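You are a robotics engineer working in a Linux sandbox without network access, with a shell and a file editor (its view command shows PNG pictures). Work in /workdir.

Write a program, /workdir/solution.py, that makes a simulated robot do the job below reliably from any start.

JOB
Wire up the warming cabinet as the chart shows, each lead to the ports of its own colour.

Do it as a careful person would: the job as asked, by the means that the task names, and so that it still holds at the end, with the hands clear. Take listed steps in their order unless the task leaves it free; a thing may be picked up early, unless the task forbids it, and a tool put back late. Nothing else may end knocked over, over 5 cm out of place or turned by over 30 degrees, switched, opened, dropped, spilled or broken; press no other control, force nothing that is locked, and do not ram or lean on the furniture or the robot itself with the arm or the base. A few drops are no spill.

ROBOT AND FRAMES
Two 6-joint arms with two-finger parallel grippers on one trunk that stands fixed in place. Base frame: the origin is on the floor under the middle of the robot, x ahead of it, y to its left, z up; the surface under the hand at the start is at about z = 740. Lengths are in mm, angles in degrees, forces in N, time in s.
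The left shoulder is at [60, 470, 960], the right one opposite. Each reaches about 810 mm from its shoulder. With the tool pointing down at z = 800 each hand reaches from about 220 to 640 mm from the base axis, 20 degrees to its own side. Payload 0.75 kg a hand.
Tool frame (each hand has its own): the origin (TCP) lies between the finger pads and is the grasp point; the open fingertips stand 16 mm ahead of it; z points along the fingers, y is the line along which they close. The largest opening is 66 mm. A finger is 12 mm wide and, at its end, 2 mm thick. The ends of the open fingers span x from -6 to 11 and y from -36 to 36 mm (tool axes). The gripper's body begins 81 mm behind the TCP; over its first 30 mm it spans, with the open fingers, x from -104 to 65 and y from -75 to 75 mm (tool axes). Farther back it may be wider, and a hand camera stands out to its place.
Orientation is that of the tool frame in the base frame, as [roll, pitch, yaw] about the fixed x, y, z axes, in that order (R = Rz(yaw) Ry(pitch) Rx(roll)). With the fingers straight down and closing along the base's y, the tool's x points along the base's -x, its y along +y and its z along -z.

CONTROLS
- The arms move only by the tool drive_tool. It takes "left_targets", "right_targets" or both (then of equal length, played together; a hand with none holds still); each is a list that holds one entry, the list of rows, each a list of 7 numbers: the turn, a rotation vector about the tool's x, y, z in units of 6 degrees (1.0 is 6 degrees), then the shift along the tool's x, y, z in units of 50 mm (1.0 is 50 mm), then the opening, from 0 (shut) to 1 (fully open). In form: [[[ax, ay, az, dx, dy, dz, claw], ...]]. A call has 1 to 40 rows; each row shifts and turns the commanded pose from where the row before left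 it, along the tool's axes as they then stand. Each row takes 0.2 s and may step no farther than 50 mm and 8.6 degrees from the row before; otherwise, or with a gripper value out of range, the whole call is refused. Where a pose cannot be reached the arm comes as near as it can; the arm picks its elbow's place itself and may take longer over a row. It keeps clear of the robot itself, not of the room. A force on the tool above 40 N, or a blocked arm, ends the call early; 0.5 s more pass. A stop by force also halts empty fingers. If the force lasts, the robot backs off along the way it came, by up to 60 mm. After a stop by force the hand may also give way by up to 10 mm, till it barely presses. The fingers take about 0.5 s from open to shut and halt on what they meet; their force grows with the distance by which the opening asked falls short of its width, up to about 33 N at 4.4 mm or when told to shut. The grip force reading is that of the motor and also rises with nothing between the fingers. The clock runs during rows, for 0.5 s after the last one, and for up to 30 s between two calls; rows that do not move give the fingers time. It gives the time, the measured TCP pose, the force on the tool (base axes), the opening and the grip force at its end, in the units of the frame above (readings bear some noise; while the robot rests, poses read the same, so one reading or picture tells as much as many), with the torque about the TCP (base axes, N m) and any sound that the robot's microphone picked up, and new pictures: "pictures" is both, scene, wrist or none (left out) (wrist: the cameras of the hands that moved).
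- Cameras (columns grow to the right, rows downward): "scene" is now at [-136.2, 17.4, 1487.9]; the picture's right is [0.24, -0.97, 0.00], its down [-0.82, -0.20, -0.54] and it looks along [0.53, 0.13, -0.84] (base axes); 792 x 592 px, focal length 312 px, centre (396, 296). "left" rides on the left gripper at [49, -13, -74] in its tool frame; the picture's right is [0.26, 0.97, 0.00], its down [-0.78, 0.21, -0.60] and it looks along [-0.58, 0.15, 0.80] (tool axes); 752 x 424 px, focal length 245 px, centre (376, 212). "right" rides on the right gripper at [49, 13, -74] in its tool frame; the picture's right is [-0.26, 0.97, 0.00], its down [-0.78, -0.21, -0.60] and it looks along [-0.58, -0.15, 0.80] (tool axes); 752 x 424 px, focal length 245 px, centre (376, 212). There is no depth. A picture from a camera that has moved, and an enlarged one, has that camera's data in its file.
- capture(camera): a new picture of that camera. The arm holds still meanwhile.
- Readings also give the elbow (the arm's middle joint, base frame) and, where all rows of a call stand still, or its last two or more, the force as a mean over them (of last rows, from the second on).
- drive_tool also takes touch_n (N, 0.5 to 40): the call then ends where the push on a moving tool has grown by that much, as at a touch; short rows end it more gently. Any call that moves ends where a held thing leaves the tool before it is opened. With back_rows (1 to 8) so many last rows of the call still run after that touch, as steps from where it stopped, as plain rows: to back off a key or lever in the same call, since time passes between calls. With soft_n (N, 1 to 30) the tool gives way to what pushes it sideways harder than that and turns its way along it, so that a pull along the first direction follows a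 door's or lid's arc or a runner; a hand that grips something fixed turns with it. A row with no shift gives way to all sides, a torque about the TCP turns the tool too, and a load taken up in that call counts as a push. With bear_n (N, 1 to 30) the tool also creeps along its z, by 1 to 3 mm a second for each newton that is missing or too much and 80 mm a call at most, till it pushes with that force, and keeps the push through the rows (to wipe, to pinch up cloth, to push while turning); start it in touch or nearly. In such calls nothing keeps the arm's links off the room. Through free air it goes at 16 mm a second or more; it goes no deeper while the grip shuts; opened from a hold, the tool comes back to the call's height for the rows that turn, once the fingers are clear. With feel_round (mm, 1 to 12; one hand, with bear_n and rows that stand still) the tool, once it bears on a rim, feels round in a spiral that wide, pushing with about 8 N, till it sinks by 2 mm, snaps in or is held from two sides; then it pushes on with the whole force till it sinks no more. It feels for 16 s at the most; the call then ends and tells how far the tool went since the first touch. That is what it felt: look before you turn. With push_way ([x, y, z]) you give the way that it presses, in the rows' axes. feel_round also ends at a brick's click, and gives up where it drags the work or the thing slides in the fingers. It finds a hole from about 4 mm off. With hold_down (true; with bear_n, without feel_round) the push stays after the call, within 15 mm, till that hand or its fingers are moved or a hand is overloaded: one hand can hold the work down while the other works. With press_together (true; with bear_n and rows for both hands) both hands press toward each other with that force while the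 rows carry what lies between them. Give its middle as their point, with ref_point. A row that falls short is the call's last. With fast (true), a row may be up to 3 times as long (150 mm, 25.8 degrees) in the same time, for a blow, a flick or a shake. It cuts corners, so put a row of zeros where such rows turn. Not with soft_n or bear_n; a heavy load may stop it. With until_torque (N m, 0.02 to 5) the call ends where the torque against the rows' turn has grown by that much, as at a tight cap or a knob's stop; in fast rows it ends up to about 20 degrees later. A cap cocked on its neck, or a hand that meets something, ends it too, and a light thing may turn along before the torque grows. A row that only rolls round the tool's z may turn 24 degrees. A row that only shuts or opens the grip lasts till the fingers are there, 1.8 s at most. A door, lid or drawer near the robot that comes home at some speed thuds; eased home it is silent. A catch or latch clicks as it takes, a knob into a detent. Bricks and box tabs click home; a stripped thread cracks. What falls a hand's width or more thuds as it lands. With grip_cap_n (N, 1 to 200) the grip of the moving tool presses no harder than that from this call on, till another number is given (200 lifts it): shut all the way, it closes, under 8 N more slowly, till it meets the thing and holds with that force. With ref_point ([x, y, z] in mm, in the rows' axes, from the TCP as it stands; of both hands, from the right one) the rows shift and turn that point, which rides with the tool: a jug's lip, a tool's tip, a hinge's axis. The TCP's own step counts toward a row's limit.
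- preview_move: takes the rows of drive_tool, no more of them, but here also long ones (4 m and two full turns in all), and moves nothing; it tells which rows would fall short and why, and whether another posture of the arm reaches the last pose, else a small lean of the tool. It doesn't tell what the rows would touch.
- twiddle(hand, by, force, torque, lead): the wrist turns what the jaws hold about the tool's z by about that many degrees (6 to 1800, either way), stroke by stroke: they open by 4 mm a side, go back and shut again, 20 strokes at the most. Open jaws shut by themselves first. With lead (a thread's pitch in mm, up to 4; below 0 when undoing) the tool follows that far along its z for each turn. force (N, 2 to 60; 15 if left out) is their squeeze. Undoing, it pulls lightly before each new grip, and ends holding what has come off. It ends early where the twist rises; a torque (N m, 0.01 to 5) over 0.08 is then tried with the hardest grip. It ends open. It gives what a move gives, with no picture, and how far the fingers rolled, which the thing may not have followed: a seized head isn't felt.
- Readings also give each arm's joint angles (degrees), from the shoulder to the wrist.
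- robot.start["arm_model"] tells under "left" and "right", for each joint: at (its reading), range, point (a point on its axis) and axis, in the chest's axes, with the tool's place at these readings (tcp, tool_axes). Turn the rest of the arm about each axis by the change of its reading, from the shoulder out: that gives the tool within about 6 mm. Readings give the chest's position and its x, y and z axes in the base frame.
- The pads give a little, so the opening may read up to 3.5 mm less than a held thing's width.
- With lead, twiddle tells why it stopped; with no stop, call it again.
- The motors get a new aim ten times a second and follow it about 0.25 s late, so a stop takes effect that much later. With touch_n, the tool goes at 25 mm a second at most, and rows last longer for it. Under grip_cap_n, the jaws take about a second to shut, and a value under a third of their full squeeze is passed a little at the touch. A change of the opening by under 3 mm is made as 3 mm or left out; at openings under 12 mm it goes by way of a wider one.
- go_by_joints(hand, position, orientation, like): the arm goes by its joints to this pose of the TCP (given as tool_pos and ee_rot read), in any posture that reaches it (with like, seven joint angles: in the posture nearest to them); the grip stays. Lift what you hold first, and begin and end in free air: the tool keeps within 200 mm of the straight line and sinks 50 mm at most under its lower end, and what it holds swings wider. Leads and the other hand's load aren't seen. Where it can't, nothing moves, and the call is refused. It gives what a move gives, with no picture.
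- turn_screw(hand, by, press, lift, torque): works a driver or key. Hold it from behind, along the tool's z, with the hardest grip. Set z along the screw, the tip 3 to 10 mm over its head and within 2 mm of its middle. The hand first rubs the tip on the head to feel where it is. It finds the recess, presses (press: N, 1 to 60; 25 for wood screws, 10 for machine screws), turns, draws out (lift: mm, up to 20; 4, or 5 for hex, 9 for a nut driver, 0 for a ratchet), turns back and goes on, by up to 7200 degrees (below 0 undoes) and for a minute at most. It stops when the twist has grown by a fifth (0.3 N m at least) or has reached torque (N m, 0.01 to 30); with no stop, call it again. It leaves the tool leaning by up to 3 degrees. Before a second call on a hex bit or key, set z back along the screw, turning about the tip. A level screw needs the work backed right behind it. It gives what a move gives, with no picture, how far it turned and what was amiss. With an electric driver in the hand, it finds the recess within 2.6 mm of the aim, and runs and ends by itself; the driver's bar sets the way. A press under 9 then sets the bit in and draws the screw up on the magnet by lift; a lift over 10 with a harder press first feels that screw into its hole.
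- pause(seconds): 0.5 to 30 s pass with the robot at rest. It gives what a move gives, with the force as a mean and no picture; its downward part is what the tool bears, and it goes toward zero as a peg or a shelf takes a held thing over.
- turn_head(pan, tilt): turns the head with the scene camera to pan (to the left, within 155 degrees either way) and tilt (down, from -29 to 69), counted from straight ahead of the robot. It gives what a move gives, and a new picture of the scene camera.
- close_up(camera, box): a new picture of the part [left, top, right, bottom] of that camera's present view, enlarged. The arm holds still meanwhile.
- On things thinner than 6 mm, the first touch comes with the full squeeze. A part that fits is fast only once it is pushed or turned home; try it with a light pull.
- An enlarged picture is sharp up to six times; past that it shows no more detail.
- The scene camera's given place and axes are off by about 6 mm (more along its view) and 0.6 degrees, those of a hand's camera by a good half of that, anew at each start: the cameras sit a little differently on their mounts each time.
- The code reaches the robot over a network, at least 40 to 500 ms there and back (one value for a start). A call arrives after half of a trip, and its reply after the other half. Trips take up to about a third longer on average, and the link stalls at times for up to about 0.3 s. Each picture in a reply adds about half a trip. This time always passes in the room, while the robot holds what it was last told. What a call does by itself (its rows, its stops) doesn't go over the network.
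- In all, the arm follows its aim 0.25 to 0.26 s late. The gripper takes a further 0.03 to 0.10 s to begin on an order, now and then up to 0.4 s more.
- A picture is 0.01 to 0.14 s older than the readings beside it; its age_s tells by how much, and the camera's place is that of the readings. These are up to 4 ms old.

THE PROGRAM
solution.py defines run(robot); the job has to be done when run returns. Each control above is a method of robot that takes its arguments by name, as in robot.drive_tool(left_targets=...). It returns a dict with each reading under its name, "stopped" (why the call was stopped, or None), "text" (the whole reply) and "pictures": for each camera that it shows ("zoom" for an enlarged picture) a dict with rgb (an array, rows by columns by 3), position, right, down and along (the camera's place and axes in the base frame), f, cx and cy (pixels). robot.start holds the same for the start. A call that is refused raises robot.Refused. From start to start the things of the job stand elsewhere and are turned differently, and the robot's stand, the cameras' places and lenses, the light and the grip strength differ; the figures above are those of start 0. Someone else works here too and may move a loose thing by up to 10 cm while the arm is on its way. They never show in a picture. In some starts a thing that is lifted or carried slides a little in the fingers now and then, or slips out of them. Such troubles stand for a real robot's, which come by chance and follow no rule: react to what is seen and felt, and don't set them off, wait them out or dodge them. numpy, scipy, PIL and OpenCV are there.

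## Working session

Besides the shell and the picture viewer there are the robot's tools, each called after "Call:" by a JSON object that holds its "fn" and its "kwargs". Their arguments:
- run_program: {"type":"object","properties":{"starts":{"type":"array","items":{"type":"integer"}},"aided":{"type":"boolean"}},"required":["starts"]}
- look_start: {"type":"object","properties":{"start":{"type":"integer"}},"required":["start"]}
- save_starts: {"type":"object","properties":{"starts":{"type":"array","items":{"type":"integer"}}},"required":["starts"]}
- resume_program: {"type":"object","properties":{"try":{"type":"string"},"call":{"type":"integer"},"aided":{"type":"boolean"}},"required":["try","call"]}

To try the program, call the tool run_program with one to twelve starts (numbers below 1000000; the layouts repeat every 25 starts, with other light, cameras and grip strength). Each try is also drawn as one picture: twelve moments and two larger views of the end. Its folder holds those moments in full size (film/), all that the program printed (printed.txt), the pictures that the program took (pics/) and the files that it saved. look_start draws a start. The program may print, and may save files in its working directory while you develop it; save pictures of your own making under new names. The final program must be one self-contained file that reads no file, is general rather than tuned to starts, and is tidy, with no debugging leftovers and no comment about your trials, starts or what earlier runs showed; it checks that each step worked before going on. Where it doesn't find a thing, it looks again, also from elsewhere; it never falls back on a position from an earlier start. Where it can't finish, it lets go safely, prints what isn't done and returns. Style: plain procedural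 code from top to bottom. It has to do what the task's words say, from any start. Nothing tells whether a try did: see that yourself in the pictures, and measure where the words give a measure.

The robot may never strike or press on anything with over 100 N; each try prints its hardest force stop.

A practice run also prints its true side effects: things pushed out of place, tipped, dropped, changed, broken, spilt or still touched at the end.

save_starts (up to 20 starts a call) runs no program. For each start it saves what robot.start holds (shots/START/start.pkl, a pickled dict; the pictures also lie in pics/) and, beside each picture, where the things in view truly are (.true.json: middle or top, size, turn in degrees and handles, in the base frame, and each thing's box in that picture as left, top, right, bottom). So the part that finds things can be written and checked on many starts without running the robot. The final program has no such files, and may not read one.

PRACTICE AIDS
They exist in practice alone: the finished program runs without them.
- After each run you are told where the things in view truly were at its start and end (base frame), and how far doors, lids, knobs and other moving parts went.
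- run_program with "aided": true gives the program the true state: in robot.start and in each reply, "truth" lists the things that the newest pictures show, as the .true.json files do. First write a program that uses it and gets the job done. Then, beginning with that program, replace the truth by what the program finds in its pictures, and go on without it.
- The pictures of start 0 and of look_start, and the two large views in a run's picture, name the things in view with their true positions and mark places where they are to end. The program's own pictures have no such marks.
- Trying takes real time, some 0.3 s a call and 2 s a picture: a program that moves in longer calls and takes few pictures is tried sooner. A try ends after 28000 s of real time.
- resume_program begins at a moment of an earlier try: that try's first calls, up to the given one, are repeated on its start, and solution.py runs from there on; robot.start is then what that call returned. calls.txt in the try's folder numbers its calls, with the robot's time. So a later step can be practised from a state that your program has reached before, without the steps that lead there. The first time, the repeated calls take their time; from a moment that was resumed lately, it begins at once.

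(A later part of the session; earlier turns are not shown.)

```bash
cd /workdir && cat src/d_vis.py src/e_survey.py src/f_cal.py
```

```text
# ---------------------------------------------------------------- pictures

def as_view(picture):
    axes = np.column_stack([picture["right"], picture["down"], picture["along"]])
    return SimpleNamespace(rgb=picture["rgb"], position=np.array(picture["position"], float),
                           axes=Rotation.from_matrix(axes).as_matrix(), f=picture["f"],
                           centre=np.array([picture["cx"], picture["cy"]]))


def project(view, points):
    seen = (np.atleast_2d(points) - view.position) @ view.axes
    return view.centre + view.f * seen[:, :2] / np.maximum(seen[:, 2:], 1.0)


def ray(view, pixel):
    return unit(view.axes @ np.append((pixel - view.centre) / view.f, 1.0))


def at_height(view, direction, z):
    return view.position + direction * (z - view.position[2]) / direction[2]


def enlarge(robot, name, camera, point, times):
    half = camera.centre / times
    middle = np.clip(project(camera, point)[0], half, 2 * camera.centre - half)
    reply = robot.close_up(camera=name, box=[*(middle - half).tolist(), *(middle + half).tolist()])
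    return as_view(reply["pictures"]["zoom"])


def hand_view(robot, arm, point, times):
    """An enlarged picture around a point, with the hand camera's true place."""
    position, axes = tool_pose(arm)
    view = enlarge(robot, arm.name, arm.camera, axes.T @ (point - position), times)
    axes = view.axes @ arm.given_camera.axes.T
    arm.q = refine_joints(arm, arm.q, view.position - axes @ arm.given_camera.position, axes)
    place_view(arm, view, arm.q)
    return view


def place_view(arm, view, q):
    view.q = q
    view.tool, view.tool_axes = tool_pose(arm, q)
    view.position = view.tool + view.tool_axes @ arm.camera.position
    view.axes = view.tool_axes @ arm.camera.axes


def as_hsv(rgb):
    return cv2.cvtColor(cv2.GaussianBlur(rgb, (0, 0), 0.9).astype(np.float32) / 255, cv2.COLOR_RGB2HSV)


def colour_masks(hsv):
    vivid = hsv[..., 1] * hsv[..., 2] > 0.07
    return {colour: ((np.abs((hsv[..., 0] - hue + 180) % 360 - 180) < tolerance) & (hsv[..., 1] > saturation)
                     & vivid).astype(np.uint8) for colour, (hue, tolerance, saturation) in HUES.items()}


def disc(diameter):
    return cv2.getStructuringElement(cv2.MORPH_ELLIPSE, (int(diameter) | 1,) * 2)


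def contours_of(mask, least_area, kind=cv2.RETR_EXTERNAL):
    contours = cv2.findContours(mask, kind, cv2.CHAIN_APPROX_NONE)[0]
    return [contour[:, 0] for contour in contours if cv2.contourArea(contour) > least_area]


def edge_points(view, contours):
    """Every third point of the contours, moved to the steepest change of colour across them."""
    picture = cv2.GaussianBlur(view.rgb.astype(np.float32), (0, 0), 0.6)
    across = np.arange(-4, 4.01, 0.25)
    found = [np.zeros((0, 2))]
    for contour in contours:
        points = gaussian_filter1d(contour.astype(float), 2.5, axis=0, mode="wrap")
        tangents = np.roll(points, -2, 0) - np.roll(points, 2, 0)
        normals = tangents[::3, ::-1] * [1, -1] / (np.linalg.norm(tangents[::3], axis=1)[:, None] + 1e-9)
        grid = (points[::3, None] + normals[:, None] * across[:, None]).astype(np.float32)
        profiles = cv2.remap(picture, grid[..., 0], grid[..., 1], cv2.INTER_LINEAR, borderMode=cv2.BORDER_REPLICATE)
        contrast = profiles[:, -4:].mean(1) - profiles[:, :4].mean(1)
        slopes = np.maximum(np.diff(np.einsum("ijk,ik->ij", profiles, contrast)), 0)
        slopes = np.maximum(slopes - 0.4 * slopes.max(1, keepdims=True), 0)
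        shifts = slopes @ (across[1:] - 0.125) / (slopes.sum(1) + 1e-9)
        found.append(points[::3] + normals * shifts[:, None] + 0.5)
    found = np.vstack(found)
    return found[np.all((found > 4) & (found < np.array(view.rgb.shape[1::-1]) - 4), axis=1)]


def round_body(centre, axis, profile):
    """Points on a body of revolution, given by pairs of place along the axis and radius."""
    angles = np.linspace(0, 2 * np.pi, 64, endpoint=False)
    circle = np.column_stack([np.cos(angles), np.sin(angles)]) @ axis_frame(axis)[:, 1:].T
    return np.vstack([centre + along * axis + radius * circle for along, radius in profile])


def finger_body(gap, side, length):
    """Corners of the last stretch of one finger, in tool axes."""
    return FINGERTIP + np.array([[x, side * (gap / 2 + y), -back] for back in (0, length)
                                 for x in (5 + 0.163 * back, -5 - 0.369 * back)
                                 for y in (0.104 * back, 1.75 + 0.532 * back)])


def outline(view, body):
    pixels = project(view, body)
    return pixels[cv2.convexHull(pixels.astype(np.float32), returnPoints=False)[:, 0]]


def outside_by(view, body, pixels):
    """How many pixels the points lie outside the outline of a convex body."""
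    corners = outline(view, body)
    normals = (np.roll(corners, -1, 0) - corners)[:, ::-1] * [1, -1]
    normals /= np.linalg.norm(normals, axis=1)[:, None] + 1e-12
    return (pixels @ normals.T - (normals * corners).sum(1)).max(1)


def off_outlines(view, parts, centre, axis, pixels):
    """How far each point lies from the nearest outline of these round parts."""
    misses = np.array([outside_by(view, round_body(centre, axis, part), pixels) for part in parts])
    return misses[np.abs(misses).argmin(0), np.arange(len(pixels))]


def clear_of_fingers(arm, view, pixels):
    for side in (1, -1):
        finger = view.tool + finger_body(arm.gap, side, 60) @ view.tool_axes.T
        pixels = pixels[outside_by(view, finger, pixels) > view.f / 150]
    return pixels


def fit_round_body(view, pixels, parts, centre, axis, firmness, scales=(6, 2, 0.6)):
    """Fit centre and axis to edge points; firmness holds each of the five near its guess.

    Also gives the length of outline, in mm, that the points agree with."""
    guess = np.r_[centre, yaw_pitch(axis)]

    def misses(x):
        return off_outlines(view, parts, x[:3], heading(*x[3:]), pixels)

    def residuals(x):
        return np.r_[misses(x), np.tile((x - guess) * firmness / 4, 16)]

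    x = robust_fit(residuals, guess, scales)
    pixel_size = (x[:3] - view.position) @ view.axes[:, 2] / view.f
    return x[:3], heading(*x[3:]), np.sum(np.abs(misses(x)) < 1.0) * 3.3 * pixel_size


def find_edges(view):
    """The edges of a picture, those in shadow too: points on them, and a map of how near each pixel is to one."""
    picture = cv2.GaussianBlur(np.sqrt(view.rgb.astype(np.float32) + 6), (0, 0), 1.5)
    slopes = [cv2.Sobel(picture, cv2.CV_32F, *order) for order in ((1, 0), (0, 1))]
    grain = np.median(np.hypot(*slopes).max(2))
    edges = cv2.Canny(*[(slope * 100).astype(np.int16) for slope in slopes], 280 * grain, 500 * grain, L2gradient=True)
    chains = [line[:, 0] for line in cv2.findContours(edges, cv2.RETR_LIST, cv2.CHAIN_APPROX_NONE)[0] if len(line) > 30]
    nearness = np.exp(-0.5 * (cv2.distanceTransform(255 - edges, cv2.DIST_L2, 3) / 2.5) ** 2)
    nearness[[0, -1]] = nearness[:, [0, -1]] = 0
    return edge_points(view, chains), nearness


def outline_points(view, body):
    """Points in space, about 1 mm apart, along the outline that a convex body shows."""
    corners = body[cv2.convexHull(project(view, body).astype(np.float32), returnPoints=False)[:, 0]]
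    corners = np.vstack([corners, corners[:1]])
    length = np.r_[0, np.cumsum(np.linalg.norm(np.diff(corners, axis=0), axis=1))]
    return np.column_stack([np.interp(np.arange(0, length[-1], 1.0), length, values) for values in corners.T])


def match_parts(view, edges, parts, centre, axis, spans, firmness):
    """Search for the pose of round parts that matches the edges best, then fit it.

    The spans are the shifts along, across and up, and the turns in yaw and pitch, that are tried."""
    pixels, nearness = edges
    frame = axis_frame(axis)
    points = np.vstack([outline_points(view, round_body(centre, axis, part)) for part in parts]) - centre
    shifts = np.stack(np.meshgrid(*spans[:3]), -1).reshape(-1, 3) @ frame.T
    best = (-1.0, None, None)
    for yaw, pitch in itertools.product(*spans[3:]):
        turned = turn(yaw * frame[:, 2] + pitch * frame[:, 1])
        seen = project(view, (centre + shifts[:, None] + points @ turned.T).reshape(-1, 3)).astype(int)
        seen = np.clip(seen, 0, np.array(nearness.shape[::-1]) - 1)
        scores = nearness[seen[:, 1], seen[:, 0]].reshape(len(shifts), -1).mean(1)
        if scores.max() > best[0]:
            best = (scores.max(), centre + shifts[scores.argmax()], turned @ axis)
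    near = pixels[np.abs(off_outlines(view, parts, best[1], best[2], pixels)) < 6]
    if len(near) < 30:
        return centre, axis, 0.0
    return fit_round_body(view, near, parts, best[1], best[2], firmness, (2, 0.6))


def thick_blobs(masks, colour, scale, areas):
    """Middle and contour of each blob of a colour that is thicker than a cable; scale is pixels a mm.

    A ring counts with its hole, and a plug with any cable that crosses it."""
    coloured = cv2.dilate(sum(masks.values()), disc(1.5 * scale))
    solid = masks[colour] | cv2.morphologyEx(masks[colour], cv2.MORPH_CLOSE, disc(7 * scale)) & coloured
    for hole in contours_of(1 - solid, 0, cv2.RETR_LIST):
        if cv2.contourArea(hole) < 90 * scale ** 2:
            cv2.drawContours(solid, [hole], -1, 1, -1)
    for contour in contours_of(cv2.morphologyEx(solid, cv2.MORPH_OPEN, disc(9 * scale)), areas[0] * scale ** 2):
        moments = cv2.moments(contour)
        if moments["m00"] < areas[1] * scale ** 2:
            yield np.array([moments["m10"], moments["m01"]]) / moments["m00"], contour


def blobs_near(view, colour, point, areas, reach):
    """Middle and edge points of the thick blobs of a colour within reach of a point, the nearest first."""
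    scale = view.f / max((point - view.position) @ view.axes[:, 2], 30.0)
    masks = colour_masks(as_hsv(view.rgb))
    edges = edge_points(view, contours_of(masks[colour], 5 * scale ** 2))
    expected = project(view, point)[0]
    found = []
    for middle, contour in thick_blobs(masks, colour, scale, areas):
        near = [cv2.pointPolygonTest(contour, tuple(pixel), True) > -2 * scale for pixel in edges]
        if np.linalg.norm(middle - expected) < reach * scale and any(near):
            found.append((middle, edges[near]))
    return sorted(found, key=lambda blob: np.linalg.norm(blob[0] - expected))


# ------------------------------------------------------ the map of the bench

def head_views(robot, head):
    return [enlarge(robot, "scene", head, np.array([390.0, y, BENCH_Z]), 1250 / head.f) for y in (380.0, -380.0, 0.0)]


def map_bench(views):
    """Pictures merged into a view from above, true at the height of a lying plug's axis."""
    bench = np.zeros((MAP_SIZE[1], MAP_SIZE[0], 3), np.uint8)
    corners = np.array([[0, 0], [1, 0], [1, 1], [0, 1]], np.float32) * 200 + np.float32([MAP_SIZE[0] / 2, 400])
    for view in views:
        pixels = project(view, [from_map(corner) for corner in corners]).astype(np.float32) - 0.5
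        bench = cv2.warpPerspective(view.rgb, cv2.getPerspectiveTransform(pixels, corners), MAP_SIZE,
                                    dst=bench, borderMode=cv2.BORDER_TRANSPARENT)
    return bench


def from_map(pixel):
    return np.append(MAP_CORNER - MAP_STEP * np.asarray(pixel)[::-1], BENCH_Z + PLUG_RADIUS)


def map_values(picture, points):
    pixels = np.rint((MAP_CORNER - np.atleast_2d(points)[:, :2]) / MAP_STEP).astype(int)
    return picture[np.clip(pixels[:, 0], 0, MAP_SIZE[1] - 1), np.clip(pixels[:, 1], 0, MAP_SIZE[0] - 1)]


def lying_plug(colour, centre, contour, light, coloured):
    """A plug on the map, with its axis from the black boot to the pin and the share of cables beside it."""
    moments = cv2.moments(contour)
    yaw = 0.5 * math.degrees(math.atan2(2 * moments["mu11"], moments["mu02"] - moments["mu20"]))
    along, across = heading(yaw), heading(yaw + 90)
    ends = [np.sort(map_values(light, [centre + way * out * along + side * across
                                       for out in range(17, 27) for side in range(-5, 6)]))[:40].mean()
            for way in (1, -1)]
    beside = [centre + ahead * along + way * out * across
              for ahead in range(-12, 13) for out in range(11, 21) for way in (1, -1)]
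    return SimpleNamespace(colour=colour, centre=centre, axis=along if ends[1] < ends[0] else -along,
                           clutter=map_values(coloured, beside).mean())


def survey(views):
    """The empty ports, from left to right, and the plugs that these pictures from one place show."""
    hsv = as_hsv(map_bench(views))
    near_bench = hsv[500:850, :, 2]
    light = hsv[..., 2] / np.median(near_bench[near_bench > 0])
    masks = colour_masks(hsv)
    ports, plugs = [], []
    for colour, mask in masks.items():
        for middle, contour in thick_blobs(masks, colour, 1 / MAP_STEP, (200, 900)):
            centre = from_map(middle)
            rim = np.array([from_map(pixel) for pixel in contour[::3]])
            around = np.median(map_values(light, centre + 1.3 * (rim - centre)))
            if around < 0.5 and map_values(mask, centre)[0] == 0:
                place = at_height(views[0], centre - views[0].position, BENCH_Z + PORT_HEIGHT)
                ports.append(SimpleNamespace(colour=colour, centre=place, filled=False, tries=[]))
            elif 0.4 < around < 1.35:
                plugs.append(lying_plug(colour, centre, contour, light, sum(masks.values())))
    return sorted(ports, key=lambda port: -port.centre[1]), plugs


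# ------------------------------------------------------------- calibration

def fit_camera(arm, view):
    """The camera's place and axes on the hand from a picture of the open fingertips, or None."""
    given = arm.given_camera
    view.position, view.axes = given.position, given.axes
    value = as_hsv(view.rgb)[..., 2]
    dark = (value < 0.55 * np.median(value[:120, 250:500])).astype(np.uint8)
    edges = edge_points(view, contours_of(cv2.morphologyEx(dark, cv2.MORPH_OPEN, disc(5)), 3000))
    fingers = [finger_body(arm.gap, side, 30) for side in (1, -1)]
    tips = [edges[np.linalg.norm(edges - project(view, finger[0]), axis=1) < 0.17 * view.f] for finger in fingers]
    if min(len(tip) for tip in tips) < 40:
        return None

    def misses(x):
        view.position, view.axes = given.position + x[:3], given.axes @ turn([0, 0, x[3]])
        return [outside_by(view, finger, tip) for finger, tip in zip(fingers, tips)]

    x = robust_fit(lambda x: np.concatenate([*misses(x), np.full(16, x[3] / 2)]), np.zeros(4), (20, 6, 2, 0.7))
    agreeing = min(np.mean(np.abs(miss) < 1.2) for miss in misses(x))
    trace("camera", arm.name, x, agreeing)
    if agreeing < 0.7 or np.linalg.norm(x[:3]) > 20:
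        return None
    return SimpleNamespace(position=view.position, axes=view.axes, f=given.f, centre=given.centre)


def calibrate_camera(robot, arm):
    """Show the camera the open fingertips against the bench, at other places where the background disturbs."""
    set_gap(robot, arm, FULL_GAP)
    for x, y, tilt in ((320, 220, -10), (300, 320, -15), (290, 140, -20), (320, 420, -10), (300, 520, -15),
                       (300, 260, -25)):
        go_to_posture(robot, arm, nearest_posture(arm, np.array([x, y * arm.side, 930.0]), hand_axes(0, tilt)))
        position, axes = tool_pose(arm)
        camera = fit_camera(arm, hand_view(robot, arm, position + axes @ [3, 0, 14], 2.6))
        if camera:
            arm.camera = camera
            return True
    return False


def from_head(arm, ports, point):
    """A place seen by the head, corrected by how the arm has measured the nearest port."""
    index = min(arm.ports, key=lambda index: np.linalg.norm(ports[index].centre - point), default=None)
    return point if index is None else point + arm.ports[index][:3] - ports[index].centre


def port_pose(arm, ports, index):
    """Centre and inward axis of a port, as this arm has measured it or else as the head has."""
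    if index in arm.ports:
        return arm.ports[index][:3], heading(arm.ports[index][3])
    return from_head(arm, ports, ports[index].centre), heading(0)


def sight_ports(arm, view, ports, reach):
    """Measure the whole rings of empty ports in a picture and keep them for the calibration."""
    seen = []
    for index, port in enumerate(ports):
        centre, axis = port_pose(arm, ports, index)
        if port.filled or np.any(np.abs(project(view, centre)[0] - view.rgb.shape[1::-1] / np.array(2.0)) > [450, 300]):
            continue
        for middle, pixels in blobs_near(view, port.colour, centre, (200, 1100), reach):
            pixels = clear_of_fingers(arm, view, pixels)
            if len(pixels) < 30:
                continue
            guess = view.position + ray(view, middle) * np.linalg.norm(centre - view.position)
            at, normal, agreeing = fit_round_body(view, pixels, [RING], guess, axis, [0.01, 0.01, 0.01, 0.1, 0.1])
            trace("ring", index, at, yaw_pitch(normal), agreeing)
            if agreeing > 0.8 * 2 * math.pi * RING_RADIUS * (1 + normal @ ray(view, middle)) / 2 \
                    and angle_between(normal, axis) < 15 and np.linalg.norm(at - centre) < reach:
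                arm.sightings.append((view.q, index, view.axes.T @ (at - view.position), view.axes.T @ normal))
                seen.append(index)
                break
    return seen


def fit_joint_offsets(arm, ports):
    """The joint offsets and port poses that best explain all sightings of this arm."""
    indices = sorted({sighting[1] for sighting in arm.sightings})
    rough = np.array([np.append(ports[index].centre, 0.0) for index in indices])

    def residuals(x):
        poses = x[6:].reshape(-1, 4)
        out = [x[:6] / [1.0, 1.0, 1.0, 5.0, 5.0, 5.0], ((poses - rough) / [12.0, 12.0, 4.0, 1.5]).ravel(),
               (poses[:, 2] - poses[:, 2].mean()) / 1.0]
        for q, index, centre, normal in arm.sightings:
            position, axes, _ = chain(arm, q + x[:6])
            camera_axes = axes @ arm.camera.axes
            pose = poses[indices.index(index)]
            miss = camera_axes.T @ (pose[:3] - position - axes @ arm.camera.position) - centre
            out.append((miss - 0.7 * (miss @ unit(centre)) * unit(centre)) / 0.3)
            out.append(np.degrees(camera_axes.T @ heading(pose[3]) - normal) / 1.5)
        return np.concatenate(out)

    guess = [arm.ports.get(index, pose) for index, pose in zip(indices, rough)]
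    fit = least_squares(residuals, np.r_[arm.offset, np.ravel(guess)], loss="soft_l1", f_scale=2.0, max_nfev=20)
    arm.offset = fit.x[:6]
    arm.ports = dict(zip(indices, fit.x[6:].reshape(-1, 4)))
    arm.face = np.median([pose[0] for pose in arm.ports.values()])
    trace("offsets", arm.name, arm.offset, len(arm.sightings), np.sqrt(np.mean(fit.fun ** 2)), arm.ports)


def look_at(robot, arm, point, yaw, tilt, distance, spin=0.0):
    """Bring the hand camera to that distance from a point, facing it."""
    axes = hand_axes(yaw, tilt) @ turn([0, 0, spin])
    q = nearest_posture(arm, point - axes @ (arm.camera.position + distance * arm.camera.axes[:, 2]), axes)
    return q is not None and abs(q[4]) > 12 and go_to_posture(robot, arm, q) and set_gap(robot, arm, FULL_GAP)


def calibrate_joints(robot, arm, ports):
    """Look at the ports on the arm's own side from several postures."""
    own = sorted(range(len(ports)), key=lambda index: -arm.side * ports[index].centre[1])
    arm.face, views = np.median([port.centre[0] for port in ports]) - 15, 0
    for index, yaw, tilt, spin in ((1, -10, 10, 0), (1, -35, 30, 0), (1, 25, 25, 0), (0, 0, 35, 0),
                                   (2, -15, 35, 0), (1, -10, 10, 25), (0, -20, 15, 0), (2, -30, 15, 0)):
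        centre = port_pose(arm, ports, own[index])[0]
        if views < 6 and look_at(robot, arm, centre, yaw * arm.side, tilt, 215.0, spin * arm.side):
            if sight_ports(arm, hand_view(robot, arm, centre, 2.5), ports, 55.0):
                views += 1
                fit_joint_offsets(arm, ports)
    park(robot, arm)
    return views >= 3


def measure_port(robot, arm, ports, index):
    """Make sure that this arm has seen a port for itself."""
    for yaw, tilt in ((-15, 25), (-35, 25), (10, 15)):
        centre = port_pose(arm, ports, index)[0]
        if index not in arm.ports and look_at(robot, arm, centre, yaw * arm.side, tilt, 215.0):
            if sight_ports(arm, hand_view(robot, arm, centre, 2.5), ports, 25.0):
                fit_joint_offsets(arm, ports)
    return index in arm.ports
```

Call:
{"fn": "run_program", "kwargs": {"starts": [14,16,17,20,21,24,12,19]}}

```text
start 14: the program ran to its end; ended at 799 s after 548 calls; force stops 1, the hardest at 45 N; side effects: none; picture: runs/022_start14/film.png
truly, at the start (base frame, mm): red lead middle [283.0, 216.0, 743.0]; red plug middle [391.0, 278.0, 747.0], turned -100.0 degrees; red plug middle [363.0, 120.0, 747.0], turned -100.0 degrees; orange lead middle [302.0, -150.0, 742.0]; orange plug middle [399.0, 57.0, 747.0], turned -94.0 degrees; orange plug middle [411.0, -372.0, 747.0], turned -92.0 degrees; blue lead middle [305.0, -148.0, 745.0]; blue plug middle [401.0, 4.0, 747.0], turned -94.0 degrees; blue plug middle [399.0, -311.0, 747.0], turned -94.0 degrees; green lead middle [335.0, -169.0, 749.0]; green plug middle [367.0, -73.0, 747.0], turned -93.0 degrees
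truly, at the end (base frame, mm): red lead middle [336.0, 143.0, 759.0]; red plug middle [428.0, 220.0, 779.0], turned -89.0 degrees; red plug middle [429.0, 65.0, 780.0], turned -89.0 degrees; orange lead middle [291.0, -141.0, 754.0]; orange plug middle [429.0, 15.0, 779.0], turned -90.0 degrees; orange plug middle [430.0, -295.0, 780.0], turned -90.0 degrees; blue lead middle [331.0, -181.0, 750.0]; blue plug middle [430.0, -35.0, 780.0], turned -90.0 degrees; blue plug middle [424.0, -349.0, 769.0], turned -82.0 degrees; green lead middle [359.0, -172.0, 759.0]; green plug middle [432.0, -85.0, 779.0], turned -90.0 degrees
Not done: no plug was seen to be home in these ports: blue

start 16: the program ran to its end; ended at 479 s after 375 calls; force stops 0; side effects: none; picture: runs/022_start16/film.png
truly, at the start (base frame, mm): red lead middle [369.0, 355.0, 743.0]; red plug middle [459.0, 441.0, 747.0], turned -86.0 degrees; red plug middle [469.0, 281.0, 747.0], turned -86.0 degrees; orange lead middle [292.0, -10.0, 743.0]; orange plug middle [374.0, 214.0, 747.0], turned -86.0 degrees; orange plug middle [414.0, -213.0, 747.0], turned -84.0 degrees; blue lead middle [269.0, 7.0, 743.0]; blue plug middle [393.0, 143.0, 747.0], turned -97.0 degrees; blue plug middle [335.0, -171.0, 747.0], turned -109.0 degrees; green lead middle [392.0, -32.0, 749.0]; green plug middle [436.0, 61.0, 747.0], turned -86.0 degrees
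truly, at the end (base frame, mm): red lead middle [387.0, 294.0, 760.0]; red plug middle [479.0, 370.0, 780.0], turned -89.0 degrees; red plug middle [480.0, 215.0, 780.0], turned -89.0 degrees; orange lead middle [366.0, -27.0, 755.0]; orange plug middle [479.0, 165.0, 780.0], turned -90.0 degrees; orange plug middle [479.0, -146.0, 779.0], turned -88.0 degrees; blue lead middle [386.0, -42.0, 759.0]; blue plug middle [479.0, 115.0, 779.0], turned -90.0 degrees; blue plug middle [480.0, -205.0, 780.0], turned -90.0 degrees; green lead middle [409.0, -22.0, 760.0]; green plug middle [481.0, 65.0, 780.0], turned -89.0 degrees
All plugs are home in the ports of their colour.

start 17: the program ran to its end; ended at 1135 s after 795 calls; force stops 0; side effects: none; picture: runs/022_start17/film.png
truly, at the start (base frame, mm): red lead middle [229.0, 167.0, 743.0]; red plug middle [332.0, 236.0, 747.0], turned -96.0 degrees; red plug middle [315.0, 77.0, 747.0], turned -96.0 degrees; orange lead middle [240.0, -198.0, 743.0]; orange plug middle [343.0, 23.0, 747.0], turned -84.0 degrees; orange plug middle [359.0, -406.0, 747.0], turned -90.0 degrees; blue lead middle [264.0, -175.0, 743.0]; blue plug middle [395.0, -43.0, 747.0], turned -105.0 degrees; blue plug middle [311.0, -352.0, 747.0], turned -105.0 degrees; green lead middle [332.0, -214.0, 749.0]; green plug middle [356.0, -110.0, 747.0], turned -89.0 degrees; wiring chart middle [708.0, 57.0, 873.0], turned -91.0 degrees
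truly, at the end (base frame, mm): red lead middle [309.0, 79.0, 752.0]; red plug middle [375.0, 169.0, 747.0], turned -86.0 degrees; red plug middle [430.0, 15.0, 780.0], turned -90.0 degrees; orange lead middle [293.0, -192.0, 753.0]; orange plug middle [430.0, -35.0, 780.0], turned -91.0 degrees; orange plug middle [428.0, -345.0, 780.0], turned -89.0 degrees; blue lead middle [312.0, -239.0, 750.0]; blue plug middle [429.0, -85.0, 779.0], turned -90.0 degrees; blue plug middle [374.0, -403.0, 747.0], turned -91.0 degrees; green lead middle [359.0, -221.0, 759.0]; green plug middle [431.0, -135.0, 780.0], turned -91.0 degrees
Not done: no plug was seen to be home in these ports: red, blue

start 20: the program ran to its end; ended at 524 s after 385 calls; force stops 0; side effects: none; picture: runs/022_start20/film.png
truly, at the start (base frame, mm): red lead middle [376.0, 265.0, 743.0]; red plug middle [481.0, 332.0, 747.0], turned -98.0 degrees; red plug middle [459.0, 173.0, 747.0], turned -98.0 degrees; orange lead middle [336.0, -68.0, 742.0]; orange plug middle [461.0, 132.0, 747.0], turned -99.0 degrees; orange plug middle [421.0, -293.0, 747.0], turned -96.0 degrees; blue lead middle [293.0, -56.0, 744.0]; blue plug middle [427.0, 68.0, 747.0], turned -107.0 degrees; blue plug middle [339.0, -236.0, 747.0], turned -106.0 degrees; green lead middle [391.0, -182.0, 749.0]; green plug middle [434.0, -93.0, 747.0], turned -91.0 degrees
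truly, at the end (base frame, mm): red lead middle [386.0, 142.0, 759.0]; red plug middle [480.0, 220.0, 779.0], turned -90.0 degrees; red plug middle [479.0, 65.0, 780.0], turned -89.0 degrees; orange lead middle [342.0, -135.0, 752.0]; orange plug middle [479.0, 15.0, 779.0], turned -90.0 degrees; orange plug middle [479.0, -295.0, 779.0], turned -91.0 degrees; blue lead middle [388.0, -195.0, 762.0]; blue plug middle [480.0, -35.0, 780.0], turned -90.0 degrees; blue plug middle [480.0, -355.0, 780.0], turned -90.0 degrees; green lead middle [409.0, -170.0, 758.0]; green plug middle [482.0, -85.0, 780.0], turned -91.0 degrees
All plugs are home in the ports of their colour.

start 21: the program ran to its end; ended at 555 s after 444 calls; force stops 0; side effects: none; picture: runs/022_start21/film.png
truly, at the start (base frame, mm): red lead middle [340.0, 299.0, 743.0]; red plug middle [449.0, 357.0, 747.0], turned -102.0 degrees; red plug middle [416.0, 201.0, 747.0], turned -102.0 degrees; orange lead middle [243.0, -99.0, 739.0]; orange plug middle [375.0, 101.0, 747.0], turned -97.0 degrees; orange plug middle [322.0, -324.0, 747.0], turned -97.0 degrees; blue lead middle [324.0, -25.0, 743.0]; blue plug middle [443.0, 116.0, 747.0], turned -100.0 degrees; blue plug middle [387.0, -199.0, 747.0], turned -100.0 degrees; green lead middle [392.0, -94.0, 749.0]; green plug middle [430.0, 13.0, 747.0], turned -95.0 degrees
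truly, at the end (base frame, mm): red lead middle [386.0, 194.0, 760.0]; red plug middle [480.0, 270.0, 780.0], turned -90.0 degrees; red plug middle [478.0, 115.0, 780.0], turned -90.0 degrees; orange lead middle [358.0, -127.0, 753.0]; orange plug middle [480.0, 65.0, 780.0], turned -90.0 degrees; orange plug middle [479.0, -245.0, 780.0], turned -89.0 degrees; blue lead middle [388.0, -140.0, 758.0]; blue plug middle [479.0, 15.0, 780.0], turned -90.0 degrees; blue plug middle [479.0, -305.0, 779.0], turned -89.0 degrees; green lead middle [409.0, -122.0, 761.0]; green plug middle [481.0, -35.0, 780.0], turned -90.0 degrees
All plugs are home in the ports of their colour.

start 24: the program ran to its end; ended at 1073 s after 826 calls; force stops 4, the hardest at 43 N; side effects: none; picture: runs/022_start24/film.png
truly, at the start (base frame, mm): red lead middle [318.0, 174.0, 743.0]; red plug middle [358.0, 292.0, 747.0], turned -59.0 degrees; red plug middle [441.0, 155.0, 747.0], turned -59.0 degrees; orange lead middle [279.0, -156.0, 743.0]; orange plug middle [414.0, 42.0, 747.0], turned -95.0 degrees; orange plug middle [358.0, -384.0, 747.0], turned -100.0 degrees; blue lead middle [284.0, -146.0, 744.0]; blue plug middle [405.0, -5.0, 747.0], turned -101.0 degrees; blue plug middle [345.0, -321.0, 747.0], turned -102.0 degrees; green lead middle [395.0, -161.0, 749.0]; green plug middle [445.0, -63.0, 747.0], turned -90.0 degrees
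truly, at the end (base frame, mm): red lead middle [365.0, 108.0, 752.0]; red plug middle [425.0, 219.0, 747.0], turned -68.0 degrees; red plug middle [479.0, 64.0, 780.0], turned -88.0 degrees; orange lead middle [372.0, -139.0, 755.0]; orange plug middle [477.0, 16.0, 780.0], turned -92.0 degrees; orange plug middle [479.0, -296.0, 780.0], turned -88.0 degrees; blue lead middle [388.0, -189.0, 758.0]; blue plug middle [479.0, -35.0, 779.0], turned -90.0 degrees; blue plug middle [479.0, -355.0, 779.0], turned -91.0 degrees; green lead middle [409.0, -169.0, 758.0]; green plug middle [481.0, -85.0, 780.0], turned -90.0 degrees
Not done: no plug was seen to be home in these ports: red

start 12: the program ran to its end; ended at 824 s after 577 calls; force stops 1, the hardest at 40 N; side effects: none; picture: runs/022_start12/film.png
truly, at the start (base frame, mm): red lead middle [285.0, 169.0, 743.0]; red plug middle [349.0, 275.0, 747.0], turned -71.0 degrees; red plug middle [400.0, 123.0, 747.0], turned -71.0 degrees; orange lead middle [284.0, -210.0, 742.0]; orange plug middle [333.0, 26.0, 747.0], turned -75.0 degrees; orange plug middle [442.0, -390.0, 747.0], turned -75.0 degrees; blue lead middle [315.0, -85.0, 743.0]; blue plug middle [450.0, 54.0, 747.0], turned -106.0 degrees; blue plug middle [360.0, -253.0, 747.0], turned -106.0 degrees; green lead middle [397.0, -154.0, 749.0]; green plug middle [446.0, -54.0, 747.0], turned -94.0 degrees
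truly, at the end (base frame, mm): red lead middle [386.0, 143.0, 762.0]; red plug middle [480.0, 220.0, 780.0], turned -90.0 degrees; red plug middle [479.0, 65.0, 780.0], turned -90.0 degrees; orange lead middle [340.0, -146.0, 755.0]; orange plug middle [478.0, 15.0, 780.0], turned -89.0 degrees; orange plug middle [479.0, -295.0, 780.0], turned -89.0 degrees; blue lead middle [391.0, -207.0, 760.0]; blue plug middle [479.0, -35.0, 780.0], turned -89.0 degrees; blue plug middle [479.0, -355.0, 780.0], turned -91.0 degrees; green lead middle [410.0, -171.0, 758.0]; green plug middle [481.0, -85.0, 780.0], turned -91.0 degrees
All plugs are home in the ports of their colour.

start 19: the program ran to its end; ended at 489 s after 404 calls; force stops 0; side effects: none; picture: runs/022_start19/film.png
truly, at the start (base frame, mm): red lead middle [242.0, 116.0, 743.0]; red plug middle [303.0, 224.0, 747.0], turned -69.0 degrees; red plug middle [359.0, 74.0, 747.0], turned -69.0 degrees; orange lead middle [260.0, -234.0, 742.0]; orange plug middle [370.0, -20.0, 747.0], turned -91.0 degrees; orange plug middle [364.0, -450.0, 747.0], turned -91.0 degrees; blue lead middle [259.0, -237.0, 745.0]; blue plug middle [317.0, -59.0, 747.0], turned -76.0 degrees; blue plug middle [384.0, -372.0, 747.0], turned -78.0 degrees; green lead middle [347.0, -207.0, 749.0]; green plug middle [394.0, -97.0, 747.0], turned -83.0 degrees; wiring chart middle [679.0, 131.0, 873.0], turned -99.0 degrees
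truly, at the end (base frame, mm): red lead middle [336.0, 90.0, 759.0]; red plug middle [430.0, 170.0, 780.0], turned -89.0 degrees; red plug middle [429.0, 15.0, 779.0], turned -89.0 degrees; orange lead middle [291.0, -193.0, 754.0]; orange plug middle [430.0, -35.0, 780.0], turned -91.0 degrees; orange plug middle [428.0, -345.0, 780.0], turned -91.0 degrees; blue lead middle [340.0, -248.0, 757.0]; blue plug middle [430.0, -85.0, 780.0], turned -91.0 degrees; blue plug middle [429.0, -405.0, 780.0], turned -90.0 degrees; green lead middle [359.0, -221.0, 760.0]; green plug middle [431.0, -135.0, 780.0], turned -90.0 degrees
All plugs are home in the ports of their colour.
```

```bash
cd /workdir && python dev/sum.py s 022
```

```text
022_start12 11 plans; green4@55(r t30 FAIL looks0 lines0) red1@198(l t30 ok looks2 lines4) blue3@257(r t30 FAIL looks0 lines0) green4@278(r t40 FAIL looks6 lines9) blue3@427(r t40 FAIL looks0 lines0) green4@457(r t30 ok looks2 lines4) ["#226 drive_tool 315.90 ['sto"]
022_start14 12 plans; green4@97(r t30 FAIL looks0 lines0) blue3@116(r t30 ok looks1 lines4) orange5@336(r t35 FAIL looks0 lines0) orange5@359(r t45 FAIL looks0 lines0) orange5@368(r t30 FAIL looks0 lines0) orange5@395(r t45 FAIL looks0 lines0) ["#373 drive_tool 559.30 ['sto", "#414 drive_tool 621.80 ['hea"]
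022_start16 7 plans;  
022_start17 21 plans; red0@195(l t10 bench looks0 lines0) red1@221(l t30 ok looks1 lines4) red0@274(l t20 bench looks0 lines0) blue6@334(r t40 bench looks0 lines0) blue6@362(r t50 bench looks0 lines0) red0@385(l t30 bench looks0 lines0) blue6@408(r t30 bench looks0 lines0) blue6@431(r t50 bench looks0 lines0) 
022_start19 7 plans; blue6@101(r t30 ok looks3 lines5) 
022_start20 8 plans; green4@96(r t30 FAIL looks0 lines0) 
022_start21 10 plans; green4@94(r t30 FAIL looks0 lines0) blue6@113(r t30 FAIL looks0 lines0) blue6@354(r t40 FAIL looks0 lines0) 
022_start24 25 plans; green4@57(r t30 FAIL looks0 lines0) red0@76(l t10 bench looks0 lines0) blue3@184(r t30 FAIL looks0 lines0) red0@247(l t20 bench looks0 lines0) orange2@347(l t30 FAIL looks0 lines0) orange2@363(l t40 FAIL looks0 lines0) red0@374(l t30 bench looks0 lines0) orange2@397(l t30 FAIL looks0 lines0) ["#355 drive_tool 458.10 ['sto", "#405 drive_tool 525.20 ['sto", "#446 drive_tool 583.00 ['sto", "#573 drive_tool 754.90 ['hea", "#622 drive_tool 821.50 ['sto"]
```

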